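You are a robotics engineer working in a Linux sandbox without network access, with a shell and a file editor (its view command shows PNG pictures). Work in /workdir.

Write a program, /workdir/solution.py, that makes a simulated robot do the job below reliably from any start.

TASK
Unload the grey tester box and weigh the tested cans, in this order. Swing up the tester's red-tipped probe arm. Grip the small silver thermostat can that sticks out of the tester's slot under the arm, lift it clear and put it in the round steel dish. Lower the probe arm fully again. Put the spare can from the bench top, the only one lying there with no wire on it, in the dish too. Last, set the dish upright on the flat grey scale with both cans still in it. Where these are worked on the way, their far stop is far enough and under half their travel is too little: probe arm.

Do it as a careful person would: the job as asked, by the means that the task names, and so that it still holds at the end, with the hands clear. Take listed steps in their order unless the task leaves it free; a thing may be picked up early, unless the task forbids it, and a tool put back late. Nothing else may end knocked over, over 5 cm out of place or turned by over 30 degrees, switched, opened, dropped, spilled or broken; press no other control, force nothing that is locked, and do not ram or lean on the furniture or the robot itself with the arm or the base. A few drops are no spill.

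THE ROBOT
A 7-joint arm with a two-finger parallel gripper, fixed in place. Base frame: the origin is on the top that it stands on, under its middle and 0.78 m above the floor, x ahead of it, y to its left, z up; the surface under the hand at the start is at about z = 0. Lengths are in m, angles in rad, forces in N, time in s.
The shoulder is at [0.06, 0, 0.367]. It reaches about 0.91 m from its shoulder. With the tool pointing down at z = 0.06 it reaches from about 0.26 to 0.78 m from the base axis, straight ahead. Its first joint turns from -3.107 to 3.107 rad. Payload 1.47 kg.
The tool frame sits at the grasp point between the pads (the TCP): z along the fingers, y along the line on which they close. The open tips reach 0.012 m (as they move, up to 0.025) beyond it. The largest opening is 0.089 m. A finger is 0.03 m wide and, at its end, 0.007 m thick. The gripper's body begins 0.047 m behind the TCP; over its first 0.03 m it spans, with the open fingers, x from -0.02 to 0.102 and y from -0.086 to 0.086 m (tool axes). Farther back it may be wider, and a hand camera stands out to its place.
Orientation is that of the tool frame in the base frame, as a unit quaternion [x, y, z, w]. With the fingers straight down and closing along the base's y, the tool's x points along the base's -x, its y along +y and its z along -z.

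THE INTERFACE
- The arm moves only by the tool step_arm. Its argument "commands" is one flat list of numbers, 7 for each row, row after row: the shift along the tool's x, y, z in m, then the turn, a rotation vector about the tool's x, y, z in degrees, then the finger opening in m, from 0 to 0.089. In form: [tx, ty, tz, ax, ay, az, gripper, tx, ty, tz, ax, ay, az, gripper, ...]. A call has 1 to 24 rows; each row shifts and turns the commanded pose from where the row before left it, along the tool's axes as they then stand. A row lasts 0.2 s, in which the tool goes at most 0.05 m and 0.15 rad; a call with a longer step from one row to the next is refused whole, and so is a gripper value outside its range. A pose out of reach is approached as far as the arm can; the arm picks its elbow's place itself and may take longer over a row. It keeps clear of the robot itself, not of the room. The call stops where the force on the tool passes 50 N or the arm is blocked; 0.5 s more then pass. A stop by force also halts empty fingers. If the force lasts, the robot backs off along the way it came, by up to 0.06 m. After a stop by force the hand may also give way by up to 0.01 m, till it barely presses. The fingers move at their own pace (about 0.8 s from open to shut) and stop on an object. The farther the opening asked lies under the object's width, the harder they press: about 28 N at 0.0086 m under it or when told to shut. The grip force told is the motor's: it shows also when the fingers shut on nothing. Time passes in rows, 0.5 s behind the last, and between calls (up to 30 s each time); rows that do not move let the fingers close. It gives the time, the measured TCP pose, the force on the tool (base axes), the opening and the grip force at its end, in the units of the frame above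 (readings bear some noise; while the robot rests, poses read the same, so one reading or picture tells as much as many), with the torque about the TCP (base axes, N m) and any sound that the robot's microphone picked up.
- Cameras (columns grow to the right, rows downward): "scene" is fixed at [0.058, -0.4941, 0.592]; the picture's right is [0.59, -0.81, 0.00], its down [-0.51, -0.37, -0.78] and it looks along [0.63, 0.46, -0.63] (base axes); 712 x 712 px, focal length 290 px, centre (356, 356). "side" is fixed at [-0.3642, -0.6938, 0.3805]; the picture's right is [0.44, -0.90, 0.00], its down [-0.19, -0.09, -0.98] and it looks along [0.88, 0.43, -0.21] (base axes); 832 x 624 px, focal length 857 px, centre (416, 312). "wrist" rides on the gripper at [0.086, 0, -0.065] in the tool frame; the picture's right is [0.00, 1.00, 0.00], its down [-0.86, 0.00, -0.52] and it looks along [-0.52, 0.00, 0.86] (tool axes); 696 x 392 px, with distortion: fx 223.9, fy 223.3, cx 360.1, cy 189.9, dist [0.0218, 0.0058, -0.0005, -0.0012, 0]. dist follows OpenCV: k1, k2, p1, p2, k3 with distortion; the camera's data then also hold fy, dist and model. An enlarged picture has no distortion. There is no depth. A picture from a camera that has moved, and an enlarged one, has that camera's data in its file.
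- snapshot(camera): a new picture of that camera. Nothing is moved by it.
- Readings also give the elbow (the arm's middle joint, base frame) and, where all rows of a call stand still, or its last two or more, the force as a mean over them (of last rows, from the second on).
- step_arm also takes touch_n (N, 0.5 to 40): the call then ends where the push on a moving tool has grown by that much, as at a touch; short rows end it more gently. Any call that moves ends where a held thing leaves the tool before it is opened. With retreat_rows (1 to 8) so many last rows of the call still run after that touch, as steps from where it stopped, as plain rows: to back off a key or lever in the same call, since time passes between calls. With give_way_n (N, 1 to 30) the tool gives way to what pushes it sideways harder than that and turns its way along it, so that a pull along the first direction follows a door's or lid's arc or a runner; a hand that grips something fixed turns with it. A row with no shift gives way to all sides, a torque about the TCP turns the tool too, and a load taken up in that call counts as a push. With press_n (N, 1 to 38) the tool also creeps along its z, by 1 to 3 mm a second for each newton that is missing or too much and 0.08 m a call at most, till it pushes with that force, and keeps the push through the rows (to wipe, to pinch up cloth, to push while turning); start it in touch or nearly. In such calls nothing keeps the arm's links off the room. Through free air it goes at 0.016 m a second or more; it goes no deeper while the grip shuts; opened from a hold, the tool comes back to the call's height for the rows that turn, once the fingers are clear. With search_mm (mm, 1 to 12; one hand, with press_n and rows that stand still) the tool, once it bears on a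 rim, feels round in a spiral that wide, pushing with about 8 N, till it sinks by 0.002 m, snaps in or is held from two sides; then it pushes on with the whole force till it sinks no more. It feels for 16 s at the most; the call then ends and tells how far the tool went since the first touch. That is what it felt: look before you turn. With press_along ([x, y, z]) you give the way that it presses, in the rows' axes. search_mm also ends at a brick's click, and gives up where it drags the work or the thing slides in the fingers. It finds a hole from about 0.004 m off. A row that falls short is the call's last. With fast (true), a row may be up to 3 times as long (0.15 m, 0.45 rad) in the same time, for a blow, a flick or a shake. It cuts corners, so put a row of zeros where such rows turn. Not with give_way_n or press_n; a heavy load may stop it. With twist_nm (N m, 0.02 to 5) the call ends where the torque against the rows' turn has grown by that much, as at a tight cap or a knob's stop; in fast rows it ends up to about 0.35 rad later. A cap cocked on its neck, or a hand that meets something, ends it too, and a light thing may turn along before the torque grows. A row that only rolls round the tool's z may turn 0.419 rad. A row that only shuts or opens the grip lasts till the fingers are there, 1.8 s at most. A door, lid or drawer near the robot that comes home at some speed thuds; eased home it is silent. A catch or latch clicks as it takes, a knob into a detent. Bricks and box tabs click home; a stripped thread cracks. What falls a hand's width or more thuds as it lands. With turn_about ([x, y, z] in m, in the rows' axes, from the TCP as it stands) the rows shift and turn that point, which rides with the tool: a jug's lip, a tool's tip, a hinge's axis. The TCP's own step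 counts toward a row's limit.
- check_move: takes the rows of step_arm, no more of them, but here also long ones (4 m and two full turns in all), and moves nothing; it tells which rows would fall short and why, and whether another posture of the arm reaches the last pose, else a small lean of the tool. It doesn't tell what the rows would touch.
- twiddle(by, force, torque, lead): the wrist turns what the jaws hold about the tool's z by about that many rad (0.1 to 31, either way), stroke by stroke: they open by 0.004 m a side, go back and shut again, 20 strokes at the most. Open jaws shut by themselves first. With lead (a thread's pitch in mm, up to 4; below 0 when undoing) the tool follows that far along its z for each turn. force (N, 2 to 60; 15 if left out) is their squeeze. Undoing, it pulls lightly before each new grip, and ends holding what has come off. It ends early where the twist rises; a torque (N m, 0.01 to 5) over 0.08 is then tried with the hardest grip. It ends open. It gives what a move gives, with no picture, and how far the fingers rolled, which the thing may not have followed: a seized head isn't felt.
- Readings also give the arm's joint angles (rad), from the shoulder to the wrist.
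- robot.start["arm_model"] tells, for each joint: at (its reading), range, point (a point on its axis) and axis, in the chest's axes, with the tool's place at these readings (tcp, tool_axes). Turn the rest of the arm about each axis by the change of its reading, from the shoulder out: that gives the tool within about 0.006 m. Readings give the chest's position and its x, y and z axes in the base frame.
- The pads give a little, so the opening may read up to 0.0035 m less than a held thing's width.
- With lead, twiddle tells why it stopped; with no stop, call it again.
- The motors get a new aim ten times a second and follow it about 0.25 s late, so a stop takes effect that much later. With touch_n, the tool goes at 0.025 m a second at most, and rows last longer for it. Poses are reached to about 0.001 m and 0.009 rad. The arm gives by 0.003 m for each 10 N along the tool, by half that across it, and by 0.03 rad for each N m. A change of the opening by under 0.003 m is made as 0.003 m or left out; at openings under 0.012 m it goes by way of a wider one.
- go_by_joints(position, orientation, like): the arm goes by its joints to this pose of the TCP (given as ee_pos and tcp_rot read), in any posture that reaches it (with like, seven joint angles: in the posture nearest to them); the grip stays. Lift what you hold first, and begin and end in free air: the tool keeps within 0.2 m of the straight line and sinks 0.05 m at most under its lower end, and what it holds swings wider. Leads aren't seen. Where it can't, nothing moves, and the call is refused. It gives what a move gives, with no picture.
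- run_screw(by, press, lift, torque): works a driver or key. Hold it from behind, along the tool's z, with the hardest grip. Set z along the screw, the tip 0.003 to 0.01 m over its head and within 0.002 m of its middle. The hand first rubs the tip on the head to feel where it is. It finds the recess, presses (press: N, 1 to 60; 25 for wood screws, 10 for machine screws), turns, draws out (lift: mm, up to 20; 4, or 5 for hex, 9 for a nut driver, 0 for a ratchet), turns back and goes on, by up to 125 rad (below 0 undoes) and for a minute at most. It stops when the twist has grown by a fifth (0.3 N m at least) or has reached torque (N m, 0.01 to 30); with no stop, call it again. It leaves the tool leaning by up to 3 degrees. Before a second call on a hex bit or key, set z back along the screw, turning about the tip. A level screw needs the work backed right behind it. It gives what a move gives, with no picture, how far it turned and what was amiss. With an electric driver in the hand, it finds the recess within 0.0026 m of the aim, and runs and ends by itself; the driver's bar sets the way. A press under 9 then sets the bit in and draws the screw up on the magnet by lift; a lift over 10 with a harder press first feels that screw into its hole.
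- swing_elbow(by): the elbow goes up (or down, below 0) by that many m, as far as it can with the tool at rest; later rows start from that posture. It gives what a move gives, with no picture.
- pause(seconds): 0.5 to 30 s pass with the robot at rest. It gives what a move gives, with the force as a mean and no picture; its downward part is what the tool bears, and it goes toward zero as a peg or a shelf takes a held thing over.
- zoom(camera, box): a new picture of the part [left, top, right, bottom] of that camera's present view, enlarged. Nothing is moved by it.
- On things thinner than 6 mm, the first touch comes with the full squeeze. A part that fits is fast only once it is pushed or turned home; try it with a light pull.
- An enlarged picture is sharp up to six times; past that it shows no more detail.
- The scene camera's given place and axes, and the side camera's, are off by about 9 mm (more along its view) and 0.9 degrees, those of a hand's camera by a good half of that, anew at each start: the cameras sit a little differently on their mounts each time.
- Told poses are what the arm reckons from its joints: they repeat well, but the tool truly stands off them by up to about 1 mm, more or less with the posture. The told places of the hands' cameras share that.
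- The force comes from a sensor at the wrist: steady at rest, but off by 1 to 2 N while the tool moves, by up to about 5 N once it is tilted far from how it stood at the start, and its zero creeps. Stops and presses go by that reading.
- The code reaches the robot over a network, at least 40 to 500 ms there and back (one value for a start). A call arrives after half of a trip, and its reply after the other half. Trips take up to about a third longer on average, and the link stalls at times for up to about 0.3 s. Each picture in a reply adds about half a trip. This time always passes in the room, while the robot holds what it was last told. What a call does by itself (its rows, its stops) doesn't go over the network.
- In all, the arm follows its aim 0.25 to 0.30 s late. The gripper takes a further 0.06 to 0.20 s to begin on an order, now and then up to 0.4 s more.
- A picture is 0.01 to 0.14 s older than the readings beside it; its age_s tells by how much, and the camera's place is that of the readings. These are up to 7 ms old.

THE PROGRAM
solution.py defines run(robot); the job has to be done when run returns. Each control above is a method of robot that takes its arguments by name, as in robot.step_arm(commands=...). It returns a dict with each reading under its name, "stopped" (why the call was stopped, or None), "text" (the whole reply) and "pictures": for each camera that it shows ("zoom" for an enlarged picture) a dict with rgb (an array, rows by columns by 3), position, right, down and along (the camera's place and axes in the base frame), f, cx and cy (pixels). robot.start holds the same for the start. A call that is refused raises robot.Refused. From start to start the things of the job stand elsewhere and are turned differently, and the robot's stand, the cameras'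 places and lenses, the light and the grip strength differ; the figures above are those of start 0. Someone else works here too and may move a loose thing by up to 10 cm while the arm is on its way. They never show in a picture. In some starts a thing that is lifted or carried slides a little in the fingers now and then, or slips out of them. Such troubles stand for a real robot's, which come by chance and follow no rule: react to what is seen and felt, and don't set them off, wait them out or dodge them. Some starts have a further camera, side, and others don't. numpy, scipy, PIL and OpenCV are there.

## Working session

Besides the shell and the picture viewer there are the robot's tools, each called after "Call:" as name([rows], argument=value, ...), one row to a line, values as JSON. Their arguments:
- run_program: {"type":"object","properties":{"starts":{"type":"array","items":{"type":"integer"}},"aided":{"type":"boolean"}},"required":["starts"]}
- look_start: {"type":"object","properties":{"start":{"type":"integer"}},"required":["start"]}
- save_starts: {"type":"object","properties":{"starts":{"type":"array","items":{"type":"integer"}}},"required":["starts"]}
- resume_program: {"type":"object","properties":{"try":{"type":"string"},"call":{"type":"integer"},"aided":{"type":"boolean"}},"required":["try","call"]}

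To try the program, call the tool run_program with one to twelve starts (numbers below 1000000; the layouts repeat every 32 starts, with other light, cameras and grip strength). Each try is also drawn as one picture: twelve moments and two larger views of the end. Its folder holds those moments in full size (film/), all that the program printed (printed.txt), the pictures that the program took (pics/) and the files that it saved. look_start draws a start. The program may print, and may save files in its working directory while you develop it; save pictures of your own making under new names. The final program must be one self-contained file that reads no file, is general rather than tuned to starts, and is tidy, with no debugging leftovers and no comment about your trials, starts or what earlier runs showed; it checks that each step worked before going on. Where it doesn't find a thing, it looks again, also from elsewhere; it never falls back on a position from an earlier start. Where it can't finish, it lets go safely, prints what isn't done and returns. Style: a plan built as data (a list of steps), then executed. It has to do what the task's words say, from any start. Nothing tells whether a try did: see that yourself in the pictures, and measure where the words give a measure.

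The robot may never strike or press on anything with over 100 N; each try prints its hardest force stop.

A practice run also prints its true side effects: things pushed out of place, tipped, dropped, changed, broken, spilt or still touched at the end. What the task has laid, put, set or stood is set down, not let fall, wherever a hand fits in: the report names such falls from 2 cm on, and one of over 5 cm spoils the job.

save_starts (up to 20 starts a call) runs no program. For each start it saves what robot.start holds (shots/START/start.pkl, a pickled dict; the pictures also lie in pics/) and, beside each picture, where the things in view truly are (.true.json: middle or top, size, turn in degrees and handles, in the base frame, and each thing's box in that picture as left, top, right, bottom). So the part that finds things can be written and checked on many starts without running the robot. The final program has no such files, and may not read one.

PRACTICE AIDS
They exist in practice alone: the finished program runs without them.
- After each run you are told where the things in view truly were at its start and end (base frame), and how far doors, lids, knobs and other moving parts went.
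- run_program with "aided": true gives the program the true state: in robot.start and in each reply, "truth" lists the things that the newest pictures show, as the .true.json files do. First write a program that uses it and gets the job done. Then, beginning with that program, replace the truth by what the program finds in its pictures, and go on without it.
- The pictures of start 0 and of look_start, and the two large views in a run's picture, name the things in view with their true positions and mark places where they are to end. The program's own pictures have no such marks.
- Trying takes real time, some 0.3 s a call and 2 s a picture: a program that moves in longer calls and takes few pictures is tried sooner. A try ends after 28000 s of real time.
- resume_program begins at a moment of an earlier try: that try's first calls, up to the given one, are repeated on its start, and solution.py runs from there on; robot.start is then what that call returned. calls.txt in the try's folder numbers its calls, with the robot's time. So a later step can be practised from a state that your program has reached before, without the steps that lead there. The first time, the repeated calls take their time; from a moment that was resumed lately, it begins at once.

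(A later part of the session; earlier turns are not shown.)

View /workdir/v/sc0.jpg

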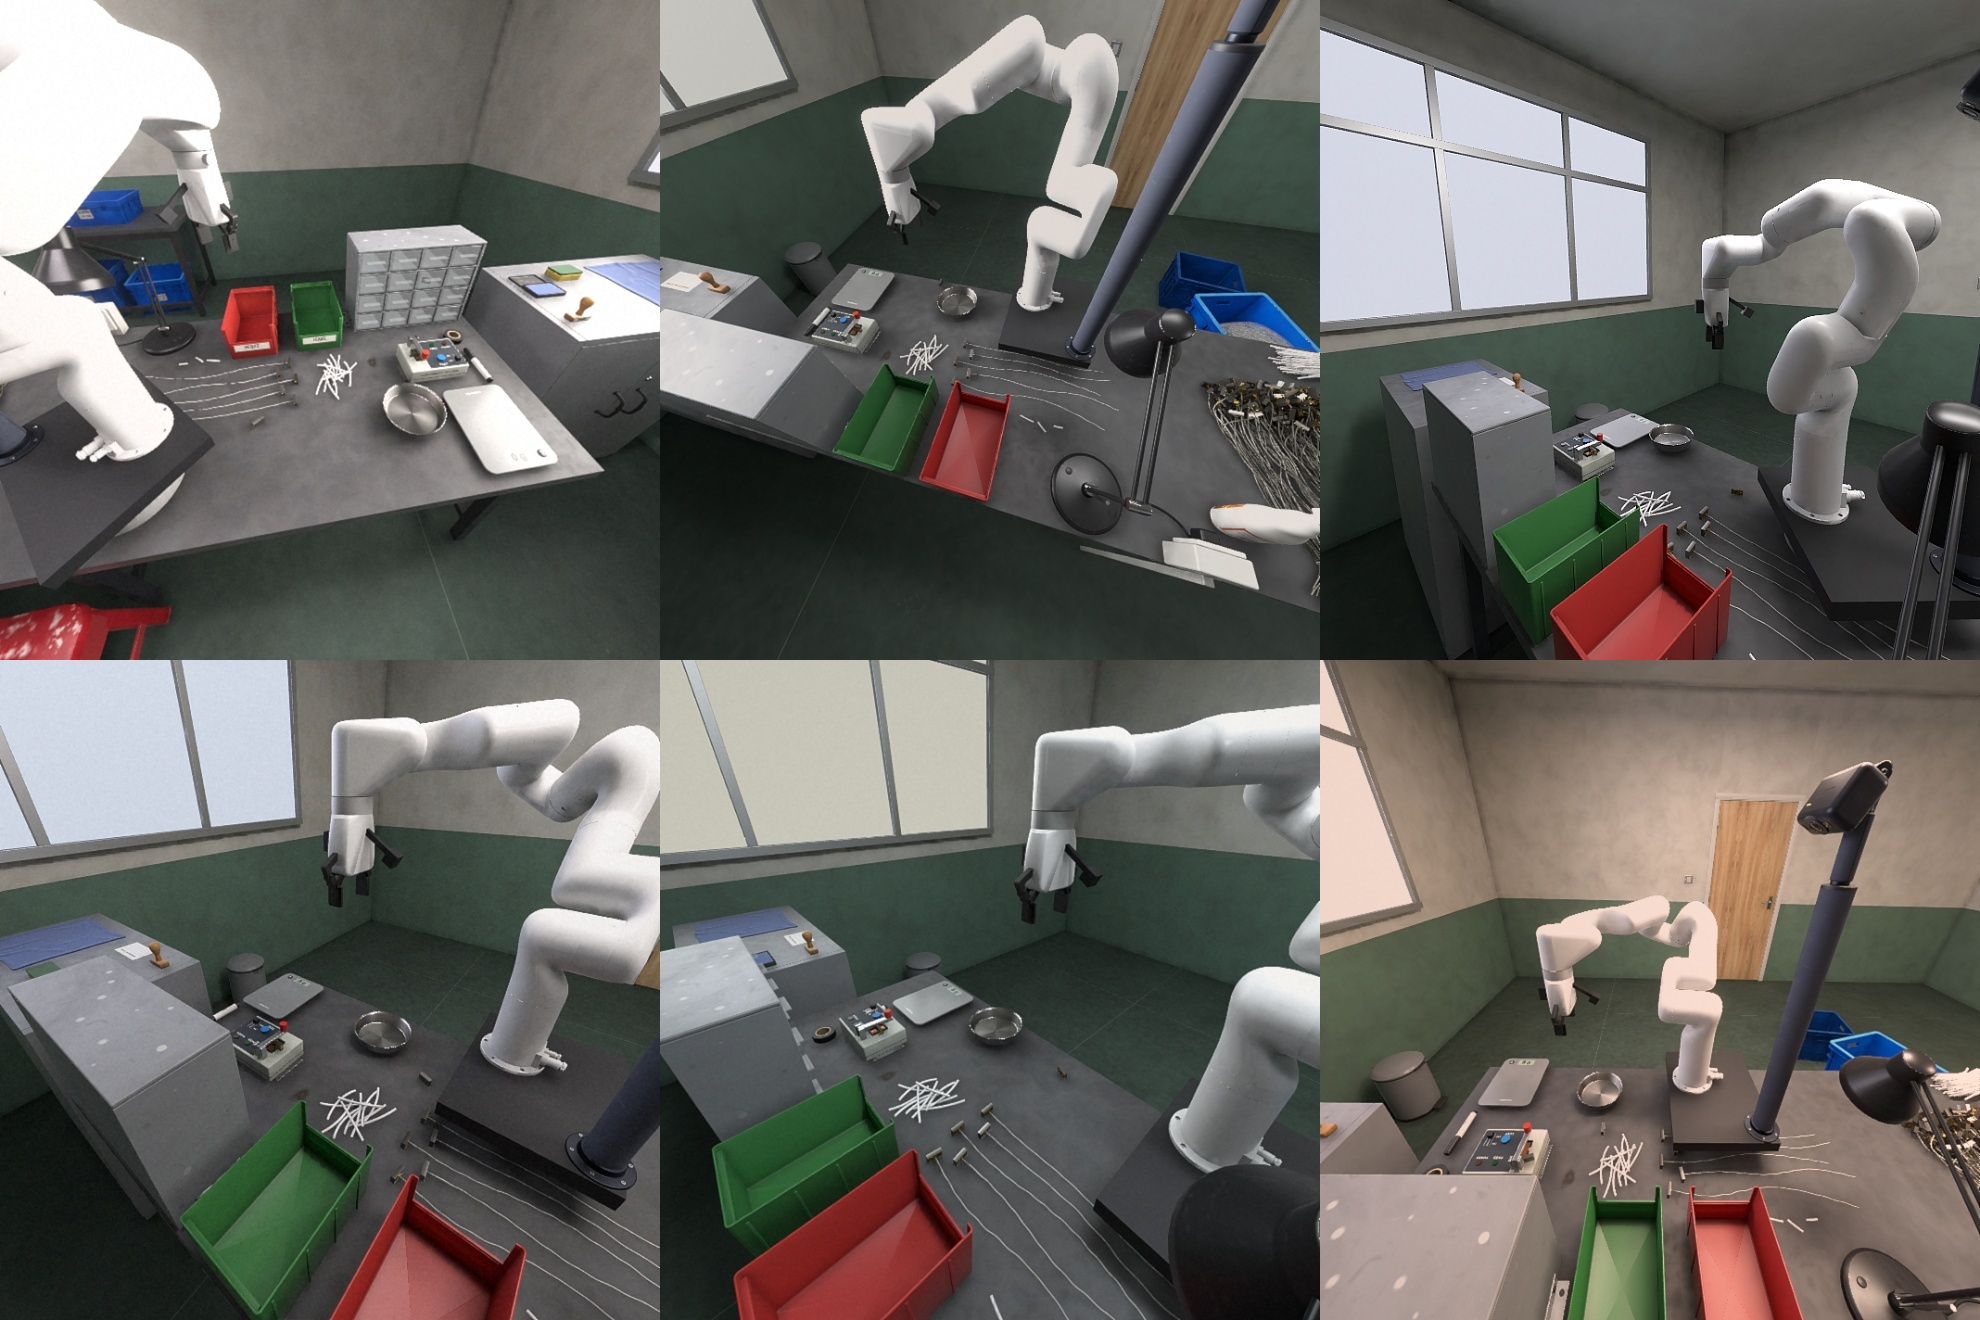

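View /workdir/v/sc6.jpg

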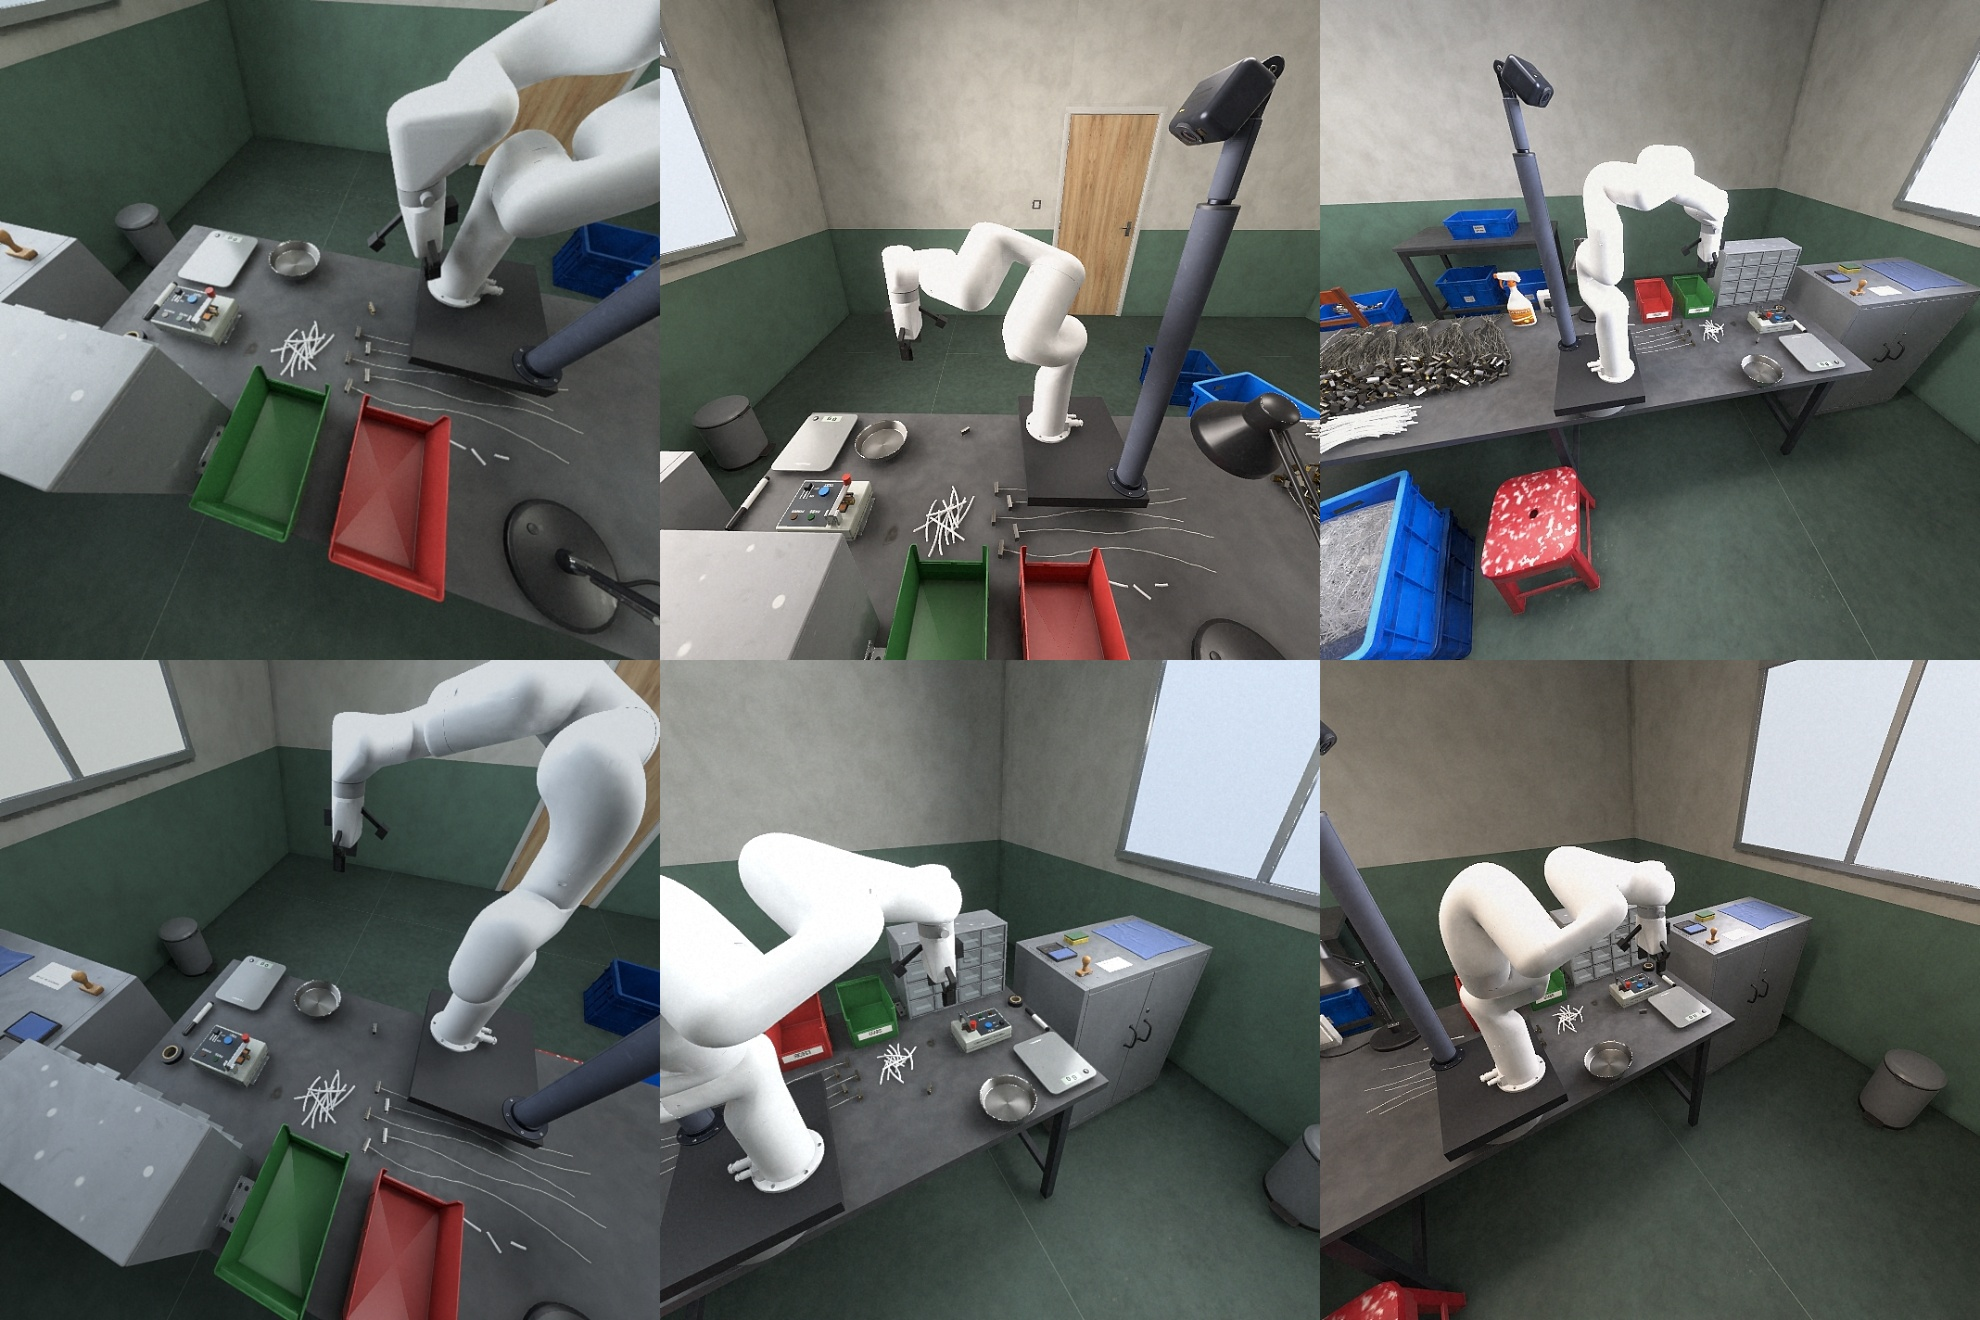

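View /workdir/v/sc12.jpg

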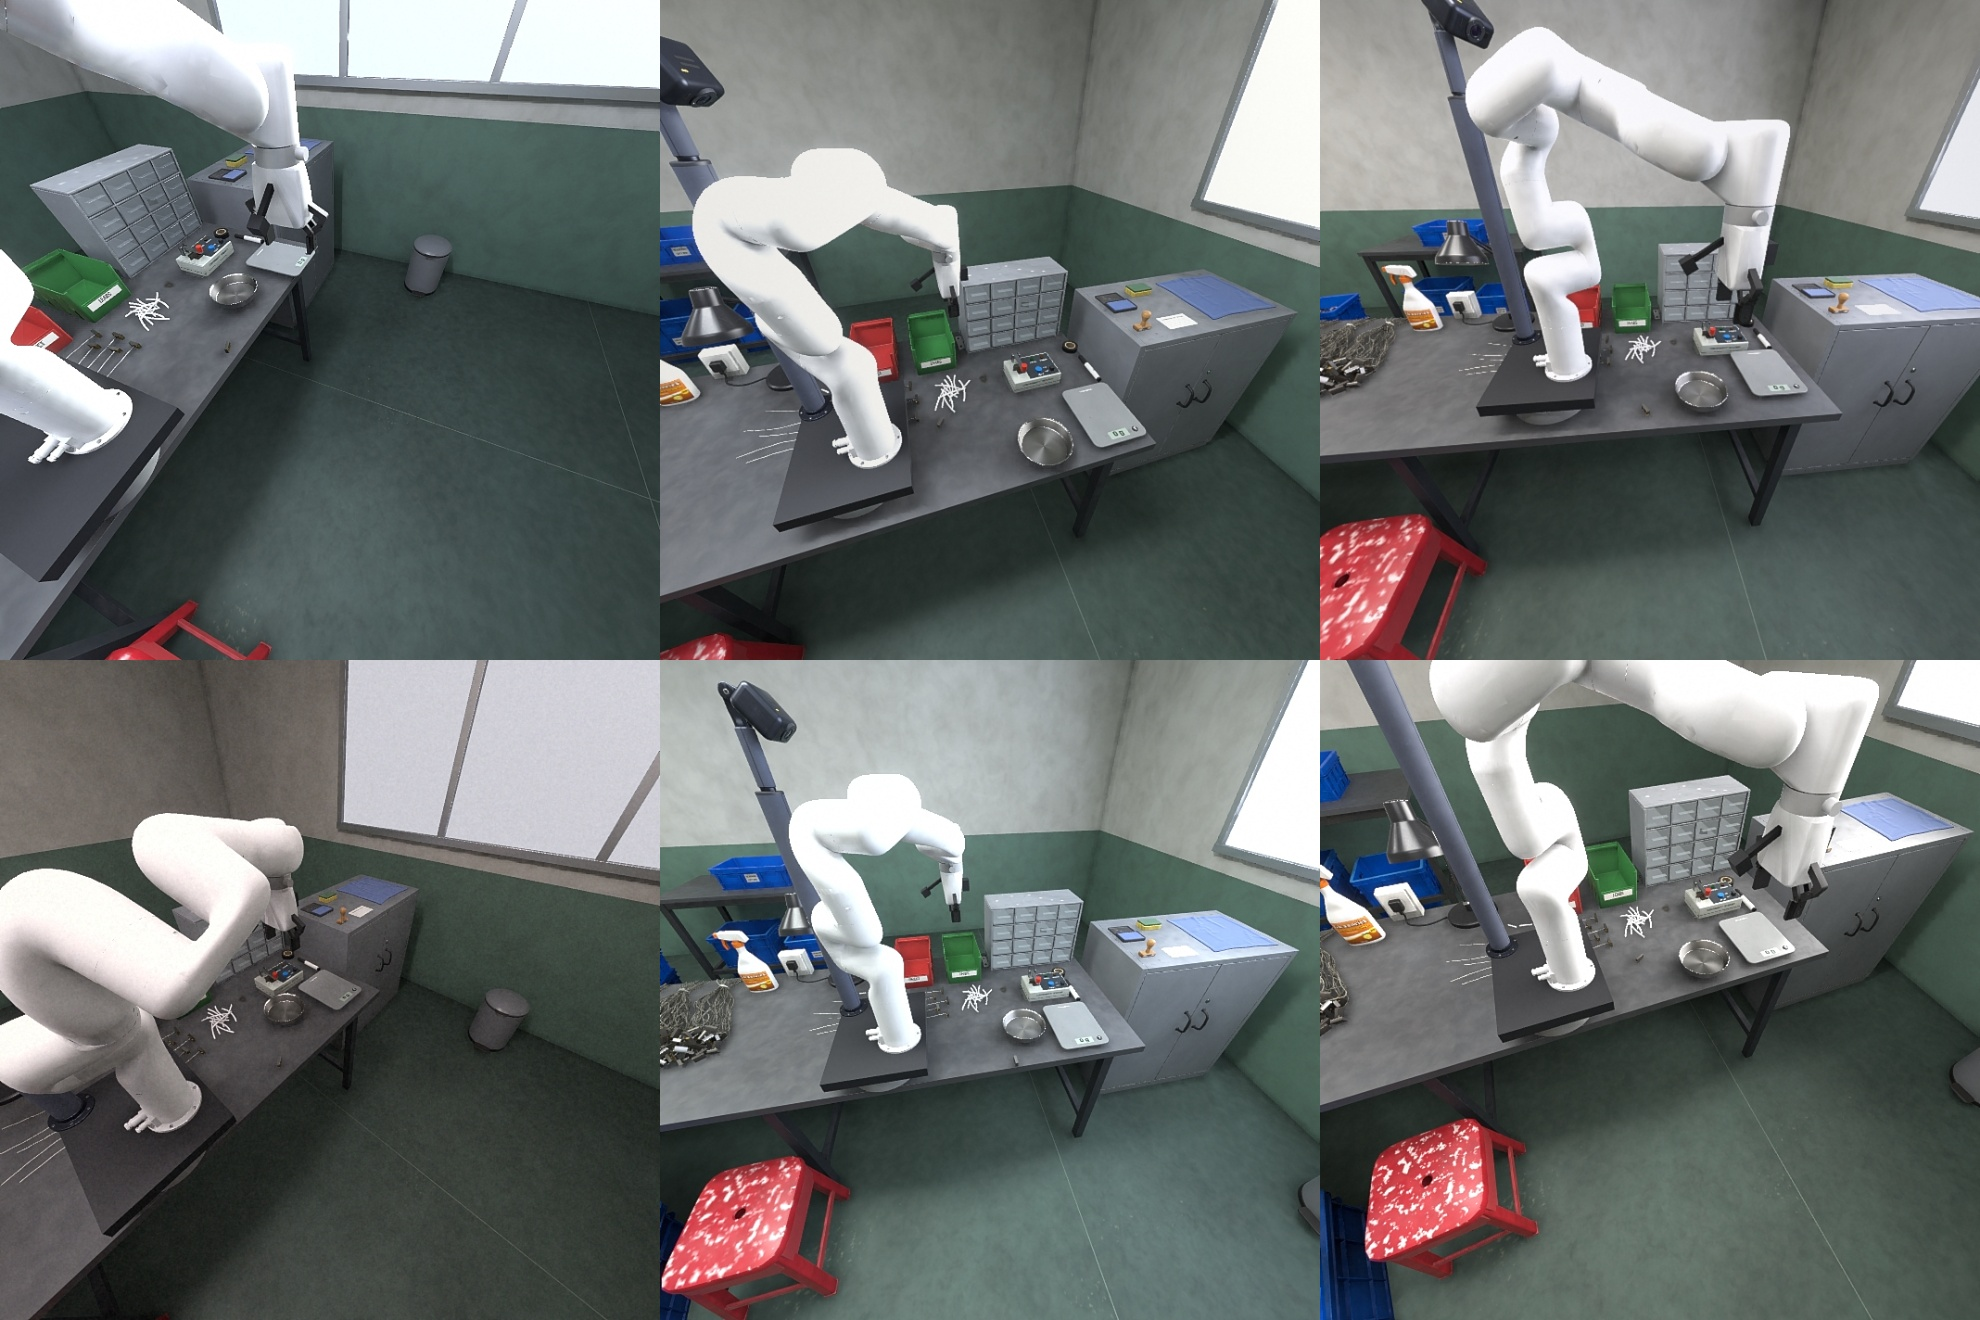

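```bash
cd /workdir; cat > devlib.py <<'E'
import numpy as np, pickle, json
from scipy.spatial.transform import Rotation as Rot
def unit(v):
    v=np.asarray(v,float); return v/np.linalg.norm(v)
def frame(z,x):
    z=unit(z); x=np.asarray(x,float); x=unit(x-z*(x@z)); return np.column_stack([x,np.cross(z,x),z])
class Arm:
    def __init__(s,robot):
        s.r=robot; s.last=robot.start; s.sync(); s.g=0.089 if robot.start['opening']>0.085 else robot.start['opening']
    def sync(s):
        s.p=np.array(s.last['ee_pos']); s.R=Rot.from_quat(s.last['tcp_rot']).as_matrix()
    def rows(s,way,step=0.04,turn=0.13):
        p,R=s.p,s.R; out=[]
        for q,Q,g in way:
            q=np.asarray(q,float)
            rv=Rot.from_matrix(R.T@Q).as_rotvec()
            n=max(1,int(np.ceil(max(np.linalg.norm(q-p)/step,np.linalg.norm(rv)/turn))))
            d=(q-p)/n; dR=Rot.from_rotvec(rv/n).as_matrix()
            for i in range(n):
                out.append([*(R.T@d),*np.degrees(rv/n),g]); R=R@dR
            p,R=q,Q
        return out
    def path(s,way,step=0.04,turn=0.13,**kw):
        s.sync()
        rows=s.rows(way,step,turn)
        for i in range(0,len(rows),24):
            s.last=s.r.step_arm(commands=[float(x) for r in rows[i:i+24] for x in r],**kw)
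            if s.last['stopped']: print('STOP',s.last['stopped']); break
        s.g=way[-1][2]; s.sync()
        print('at',np.round(s.p,4),'err',np.round(s.p-way[-1][0],4),round(Rot.from_matrix(s.R.T@way[-1][1]).magnitude(),3),'F',s.last['force'],'open',s.last['opening'],s.last['grip_force'],'q',s.last['joint angles'],'elb',s.last['elbow'], 't',s.last['time'])
        return s.last
    def go(s,p,R=None,g=None,**kw):
        return s.path([(p,s.R if R is None else R,s.g if g is None else g)],**kw)
def things(rep,name): return [t for t in rep['truth'] if t['name']==name]
E
cat > body.py <<'E'
def run(robot):
    a=Arm(robot)
    print(type(robot.start['truth']))
    pa=things(robot.start,'probe arm')[0]
    piv=np.array(pa['pivot']); h=np.array(pa['handles'][0])
    f=h-piv; f[2]=0; f=unit(f); up=np.array([0,0,1.]); rt=np.cross(up,f)
    c=piv+0.04*f
    R0=a.R
    def look(cam,target,xh):
        al=unit(target-cam)
        # tool frame such that camera axis == al
        d=-np.asarray(xh,float); d=unit(d-al*(d@al)); r=np.cross(d,al)
        C=np.column_stack([r,d,al]); T=np.array([[0,1,0],[-.8556,0,-.5176],[-.5176,0,.8556]]).T
        R=C@T.T
        return cam-R@np.array([0.086,0,-0.065]),R
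    for off in [(-0.10,0.0,0.17),(-0.04,0.10,0.15),(0.0,0.0,0.2),(-0.15,0.0,0.11)]:
        cam=c+off[0]*rt+off[1]*f+off[2]*up
        p,R=look(cam,c,-rt+(0.6*f if off[1] else 0))
        r=a.go(p,R)
        print(r['text']); print(r['pictures'].keys())
        robot.snapshot(camera='wrist')
        z=robot.zoom(camera='wrist',box=[260,130,460,250])
        print({k:(v if k!='rgb' else v.shape) for k,v in z['pictures']['zoom'].items()}); print(z['text'])
    print(json.dumps(r.get('truth')))
E
cat devlib.py body.py > solution.py
```

```text
(no output)
```

Call:
run_program(starts=[1], aided=true)

```text
start 1: the program ran to its end; ended at 11 s after 12 calls; force stops 0; side effects: none; picture: runs/002_start1/film.png
truly, at the start (base frame, m): probe arm middle [0.625, 0.245, 0.081], turned to -3.0 degrees (shut -3.0, open 100.0); thermostat can middle [0.615, 0.255, 0.06], turned 0.0 degrees; steel parts dish middle [0.342, 0.025, 0.021], turned 12.0 degrees; thermostat can middle [0.455, -0.079, 0.009], turned -87.0 degrees; counting scale pan top [0.738, 0.053, 0.018], turned 0.0 degrees; sleeve middle [0.381, 0.247, 0.019], turned 17.0 degrees; sleeve middle [0.361, 0.223, 0.006], turned 104.0 degrees; sleeve middle [0.367, 0.237, 0.008], turned -77.0 degrees; sleeve middle [0.421, 0.262, 0.005], turned -92.0 degrees; sleeve middle [0.413, 0.264, 0.007], turned 37.0 degrees; sleeve middle [0.372, 0.268, 0.011], turned 113.0 degrees; test key middle [0.685, 0.23, 0.055], slid to -0.0 (shut 0.0, open 0.004); thermostat middle [0.259, 0.185, 0.009], turned 92.0 degrees; sleeve middle [0.357, 0.254, 0.002], turned -111.0 degrees; sleeve middle [0.339, 0.247, 0.002], turned 62.0 degrees; sleeve middle [0.374, 0.273, 0.006], turned -89.0 degrees
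truly, at the end (base frame, m): probe arm middle [0.625, 0.245, 0.081], turned to -3.0 degrees (shut -3.0, open 100.0); thermostat can middle [0.615, 0.255, 0.06], turned 0.0 degrees; steel parts dish middle [0.342, 0.025, 0.021], turned 12.0 degrees; thermostat can middle [0.455, -0.079, 0.009], turned -87.0 degrees; counting scale pan top [0.738, 0.053, 0.018], turned 0.0 degrees; test key middle [0.685, 0.23, 0.055], slid to -0.0 (shut 0.0, open 0.004); tester power switch middle [0.73, 0.22, 0.058], slid to 0.0 (shut 0.0, open 0.018); sleeve middle [0.421, 0.262, 0.005], turned -92.0 degrees; sleeve middle [0.413, 0.264, 0.007], turned 37.0 degrees; sleeve middle [0.401, 0.293, 0.005], turned -94.0 degrees; sleeve middle [0.381, 0.247, 0.019], turned 17.0 degrees; sleeve middle [0.384, 0.293, 0.006], turned -92.0 degrees; sleeve middle [0.377, 0.285, 0.009], turned -29.0 degrees; sleeve middle [0.372, 0.268, 0.011], turned 113.0 degrees; sleeve middle [0.374, 0.273, 0.006], turned -89.0 degrees; sleeve middle [0.367, 0.237, 0.008], turned -77.0 degrees
truly, parts that move: probe arm turns from -3 (shut) to 100 (open) degrees: -3 at the start, -3 to -3 on the way, -3 at the end; test key slides from 0 (shut) to 4 (open) mm: -0 at the start, -0 to -0 on the way, -0 at the end; tester power switch slides from 0 (shut) to 18 (open) mm: 0 at the start, 0 to 0 on the way, 0 at the end; second second small parts cabinet drawer slides from 0 (shut) to 125 (open) mm: 0 at the start, 0 to 0 on the way, 0 at the end; top second small parts cabinet drawer slides from 0 (shut) to 125 (open) mm: 0 at the start, 0 to 0 on the way, 0 at the end; second left small parts cabinet drawer slides from 0 (shut) to 125 (open) mm: 0 at the start, 0 to 0 on the way, 0 at the end; third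 second small parts cabinet drawer slides from 0 (shut) to 125 (open) mm: 0 at the start, 0 to 0 on the way, 0 at the end; second third small parts cabinet drawer slides from 0 (shut) to 125 (open) mm: 0 at the start, 0 to 0 on the way, 0 at the end
3e-03]), 'down': array([ 5.940e-01, -7.000e-04,  8.045e-01]), 'along': array([ 0.8045,  0.0012, -0.594 ]), 'f': 725.6, 'cx': 347.7, 'cy': 194.3, 'age_s': 0.023, 'rgb': (390, 696, 3)}
3.24 times; it has an f, cx and cy of its own
[{"name": "probe arm", "centre": [0.625, 0.245, 0.081], "handles": [[0.625, 0.22, 0.091]], "moves": "turns", "axis": [-1.0, 0.0, 0.0], "pivot": [0.625, 0.299, 0.08], "now": -3.0, "shut_open": [-3.0, 100.0]}, {"name": "thermostat can", "centre": [0.615, 0.255, 0.06], "size": [0.03, 0.009, 0.018], "yaw": 0.0, "tilt": 0, "foot_top_z": [0.051, 0.069]}, {"name": "steel parts dish", "centre": [0.342, 0.025, 0.021], "size": [0.15, 0.146, 0.042], "yaw": 12.0, "tilt": 0, "foot_top_z": [0.0, 0.042]}, {"name": "thermostat can", "centre": [0.455, -0.079, 0.009], "size": [0.03, 0.009, 0.018], "yaw": -87.0, "tilt": 0, "foot_top_z": [0.0, 0.018]}, {"name": "counting scale pan", "top": [0.738, 0.053, 0.018], "size": [0.146, 0.14], "yaw": 0.0}, {"name": "test key", "centre": [0.685, 0.23, 0.055], "moves": "slides", "axis": [0.0, 0.0, -1.0], "now": -0.0, "shut_open": [0.0, 0.004]}, {"name": "tester power switch", "centre": [0.73, 0.22, 0.058], "moves": "slides", "axis": [0.0, 1.0, 0.0], "now": 0.0, "shut_open": [0.0, 0.018]}, {"name": "sleeve", "centre": [0.421, 0.262, 0.005], "size": [0.098, 0.014, 0.005], "yaw": -92.0, "tilt": 32, "foot_top_z": [0.0, 0.011]}, {"name": "sleeve", "centre": [0.413, 0.264, 0.007], "size": [0.099, 0.013, 0.005], "yaw": 37.0, "tilt": 90, "foot_top_z": [-0.001, 0.015]}, {"name": "sleeve", "centre":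 [0.401, 0.293, 0.005], "size": [0.099, 0.012, 0.005], "yaw": -94.0, "tilt": 160, "foot_top_z": [-0.003, 0.013]}, {"name": "sleeve", "centre": [0.381, 0.247, 0.019], "size": [0.1, 0.008, 0.005], "yaw": 17.0, "tilt": 11, "foot_top_z": [0.009, 0.028]}, {"name": "sleeve", "centre": [0.384, 0.293, 0.006], "size": [0.097, 0.016, 0.005], "yaw": -92.0, "tilt": 19, "foot_top_z": [0.0, 0.012]}, {"name": "sleeve", "centre": [0.377, 0.285, 0.009], "size": [0.1, 0.01, 0.005], "yaw": -29.0, "tilt": 77, "foot_top_z": [0.003, 0.015]}, {"name": "sleeve", "centre": [0.372, 0.268, 0.011], "size": [0.1, 0.01, 0.005], "yaw": 113.0, "tilt": 12, "foot_top_z": [0.0, 0.021]}, {"name": "sleeve", "centre": [0.374, 0.273, 0.006], "size": [0.098, 0.014, 0.005], "yaw": -89.0, "tilt": 19, "foot_top_z": [-0.003, 0.015]}, {"name": "sleeve", "centre": [0.367, 0.237, 0.008], "size": [0.098, 0.015, 0.005], "yaw": -77.0, "tilt": 2, "foot_top_z": [0.004, 0.011]}]
```

```bash
cd /workdir; ls -R runs/002_start1; cut -c1-400 runs/002_start1/printed.txt | head -70; cat runs/002_start1/calls.txt | cut -c1-200; cd runs/002_start1/pics; python3 -c "
import cv2,glob,numpy as np
z=[cv2.imread(f) for f in sorted(glob.glob('*zoom.png'))]
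z=[cv2.resize(i,None,fx=1.4,fy=1.4,interpolation=cv2.INTER_CUBIC) for i in z]
cv2.imwrite('/workdir/v/a.jpg',np.vstack([np.hstack(z[:2]),np.hstack(z[2:])]))
z=[cv2.imread(f) for f in sorted(glob.glob('*wrist.png'))][-4:]
cv2.imwrite('/workdir/v/b.jpg',np.vstack([np.hstack(z[:2]),np.hstack(z[2:])]))
"
```

```text
runs/002_start1:
calls.txt
film
film.png
pics
printed.txt
solution.py

runs/002_start1/film:
00_0s.png
01_0s.png
02_5s.png
03_5s.png
04_5s.png
05_5s.png
06_10s.png
07_10s.png
08_10s.png
09_10s.png
10_11s.png
11_11s.png

runs/002_start1/pics:
000_scene.json
000_scene.png
000_side.json
000_side.png
000_wrist.json
000_wrist.png
002_wrist.json
002_wrist.png
003_zoom.json
003_zoom.png
005_wrist.json
005_wrist.png
006_zoom.json
006_zoom.png
009_wrist.json
009_wrist.png
010_zoom.json
010_zoom.png
012_wrist.json
012_wrist.png
013_zoom.json
013_zoom.png
<class 'list'>
at [0.6111 0.2581 0.1836] err [ 0.0009 -0.0009 -0.0003] 0.005 F [-0.2, 0.1, 0.4] open 0.0887 0.1 q [0.895, 0.721, -0.593, 1.562, 0.456, 1.014, -2.971] elb [0.224, 0.1579, 0.558] t 2.3
time: 2.3
ee_pos: [0.6111, 0.2581, 0.1836]
tcp_rot: [0.002, 1.0, -0.001, -0.007]
force: [-0.2, 0.1, 0.4]
wrist_torque: [-0.02, -0.03, 0.0]
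opening: 0.0887
grip_force: 0.1
joint angles: [0.895, 0.721, -0.593, 1.562, 0.456, 1.014, -2.971]
elbow: [0.224, 0.1579, 0.558]
joints allow a turn about the tool's z of: [6.283, -0.873]
chest position: [-0.0002, 0.0001, 0.3668]
chest axes: [[1.0, 0.0, 0.0], [0.0, 1.0, 0.0], [0.0, 0.0, 1.0]]
dict_keys([])
{'position': array([0.526 , 0.2584, 0.2492]), 'right': array([3.0e-04, 1.0e+00, 1.6e-03]), 'down': array([ 0.8623, -0.0011,  0.5065]), 'along': array([ 0.5065,  0.0012, -0.8623]), 'f': 725.6, 'cx': 347.7, 'cy': 194.3, 'age_s': 0.044, 'rgb': (390, 696, 3)}
3.24 times; it has an f, cx and cy of its own
at [0.6406 0.2248 0.1669] err [-0.0002 -0.0003  0.0012] 0.007 F [0.2, 0.0, 0.7] open 0.0887 0.1 q [-0.422, 1.274, 1.23, 1.244, -0.747, 1.361, -3.06] elb [0.341, -0.072, 0.4363] t 4.8
time: 4.8
ee_pos: [0.6406, 0.2248, 0.1669]
tcp_rot: [-0.269, 0.941, 0.19, -0.081]
force: [0.2, 0.0, 0.7]
wrist_torque: [-0.02, 0.04, 0.0]
opening: 0.0887
grip_force: 0.1
joint angles: [-0.422, 1.274, 1.23, 1.244, -0.747, 1.361, -3.06]
elbow: [0.341, -0.072, 0.4363]
joints allow a turn about the tool's z of: [6.283, 0.0]
chest position: [-0.0002, -0.0, 0.3668]
chest axes: [[1.0, -0.0003, 0.0], [0.0003, 1.0, 0.0], [0.0, 0.0, 1.0]]
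dict_keys([])
{'position': array([0.5855, 0.1584, 0.2302]), 'right': array([-0.4749,  0.7826,  0.4023]), 'down': array([0.8534, 0.2982, 0.4274]), 'along': array([ 0.2145,  0.5463, -0.8096]), 'f': 725.6, 'cx': 347.7, 'cy': 194.3, 'age_s': 0.035, 'rgb': (390, 696, 3)}
3.24 times; it has an f, cx and cy of its own
at [0.6529 0.2434 0.1732] err [-0.012  -0.0156 -0.0067] 0.366 F [-0.7, -0.8, 1.4] open 0.0887 0.1 q [0.143, 1.408, 1.035, 0.354, -0.721, 1.834, -2.932] elb [0.3439, 0.0861, 0.3882] t 6.9
time: 6.9
ee_pos: [0.6529, 0.2434, 0.1732]
tcp_rot: [-0.132, 0.97, 0.091, -0.181]
force: [-0.7, -0.8, 1.4]
wrist_torque: [0.08, -0.16, -0.06]
opening: 0.0887
grip_force: 0.1
joint angles: [0.143, 1.408, 1.035, 0.354, -0.721, 1.834, -2.932]
elbow: [0.3439, 0.0861, 0.3882]
out of reach, approached as far as the arm can: row 4 (row 4: the arm is stretched; short by 0.007 m and 0.105 rad)
joints allow a turn about the tool's z of: [6.109, -0.175]
chest position: [-0.0002, 0.0001, 0.3668]
chest axes: [[1.0, 0.0001, 0.0], [-0.0001, 1.0, 0.0], [0.0, 0.0, 1.0]]
dict_keys([])
{'position': array([0.6006, 0.2098, 0.2606]), 'right': array([-0.2249,  0.9477,  0.2264]), 'down': array([0.9638, 0.1822, 0.1947]), 'along': array([ 0.1434,  0.262 , -0.9543]), 'f': 725.6, 'cx': 347.7, 'cy': 194.3, 'age_s': 0.039, 'rgb': (390, 696, 3)}
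3.24 times; it has an f, cx and cy of its own
at [0.5793 0.2591 0.163 ] err [-0.0001  0.0001  0.    ] 0.003 F [0.6, 1.1, -0.8] open 0.0887 0.1 q [-0.346, 0.677, 0.915, 2.005, -1.274, 0.681, -1.747] elb [0.27, -0.032, 0.5749] t 10.0
time: 10.0
ee_pos: [0.5793, 0.2591, 0.163]
tcp_rot: [0.001, 0.981, 0.0, 0.195]
force: [0.6, 1.1, -0.8]
wrist_torque: [-0.13, 0.03, -0.06]
opening: 0.0887
grip_force: 0.1
joint angles: [-0.346, 0.677, 0.915, 2.005, -1.274, 0.681, -1.747]
elbow: [0.27, -0.032, 0.5749]
joints allow a turn about the tool's z of: [6.283, -1.222]
chest position: [-0.0002, 0.0001, 0.3668]
chest axes: [[1.0, 0.0, 0.0], [0.0, 1.0, 0.0], [0.0, 0.0, 1.0]]
dict_keys([])
{'position': array([0.4755, 0.2591, 0.19  ]), 'right': array([-6.0e-04,  1.0e+00,  1.3e-03]), 'down': array([ 5.940e-01, -7.000e-04,  8.045e-01]), 'along': array([ 0.8045,  0.0012, -0.594 ]), 'f': 725.6, 'cx': 347.7, 'cy': 194.3, 'age_s': 0.023, 'rgb': (390, 696, 3)}
3.24 times; it has an f, cx and cy of its own
[{"name": "probe arm", "centre": [0.625, 0.245, 0.081], "handles": [[0.625, 0.22, 0.091]], "moves": "turns", "axis": [-1.0, 0.0, 0.0], "pivot": [0.625, 0.299, 0.08], "now": -3.0, "shut_open": [-3.0, 100.0]}, {"name": "thermostat can", "centre": [0.615, 0.255, 0.06], "size": [0.03, 0.009, 0.018], "yaw": 0.0, "tilt": 0, "foot_top_z": [0.051, 0.069]}, {"name": "steel parts dish", "centre": [0.342, 0.
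1 2.3 s step_arm
2 2.5 s snapshot
3 2.8 s zoom
4 4.8 s step_arm
5 5.0 s snapshot
6 5.2 s zoom
7 6.9 s step_arm
8 7.1 s snapshot
9 7.5 s zoom
10 10.0 s step_arm
11 10.2 s snapshot
12 10.5 s zoom
```

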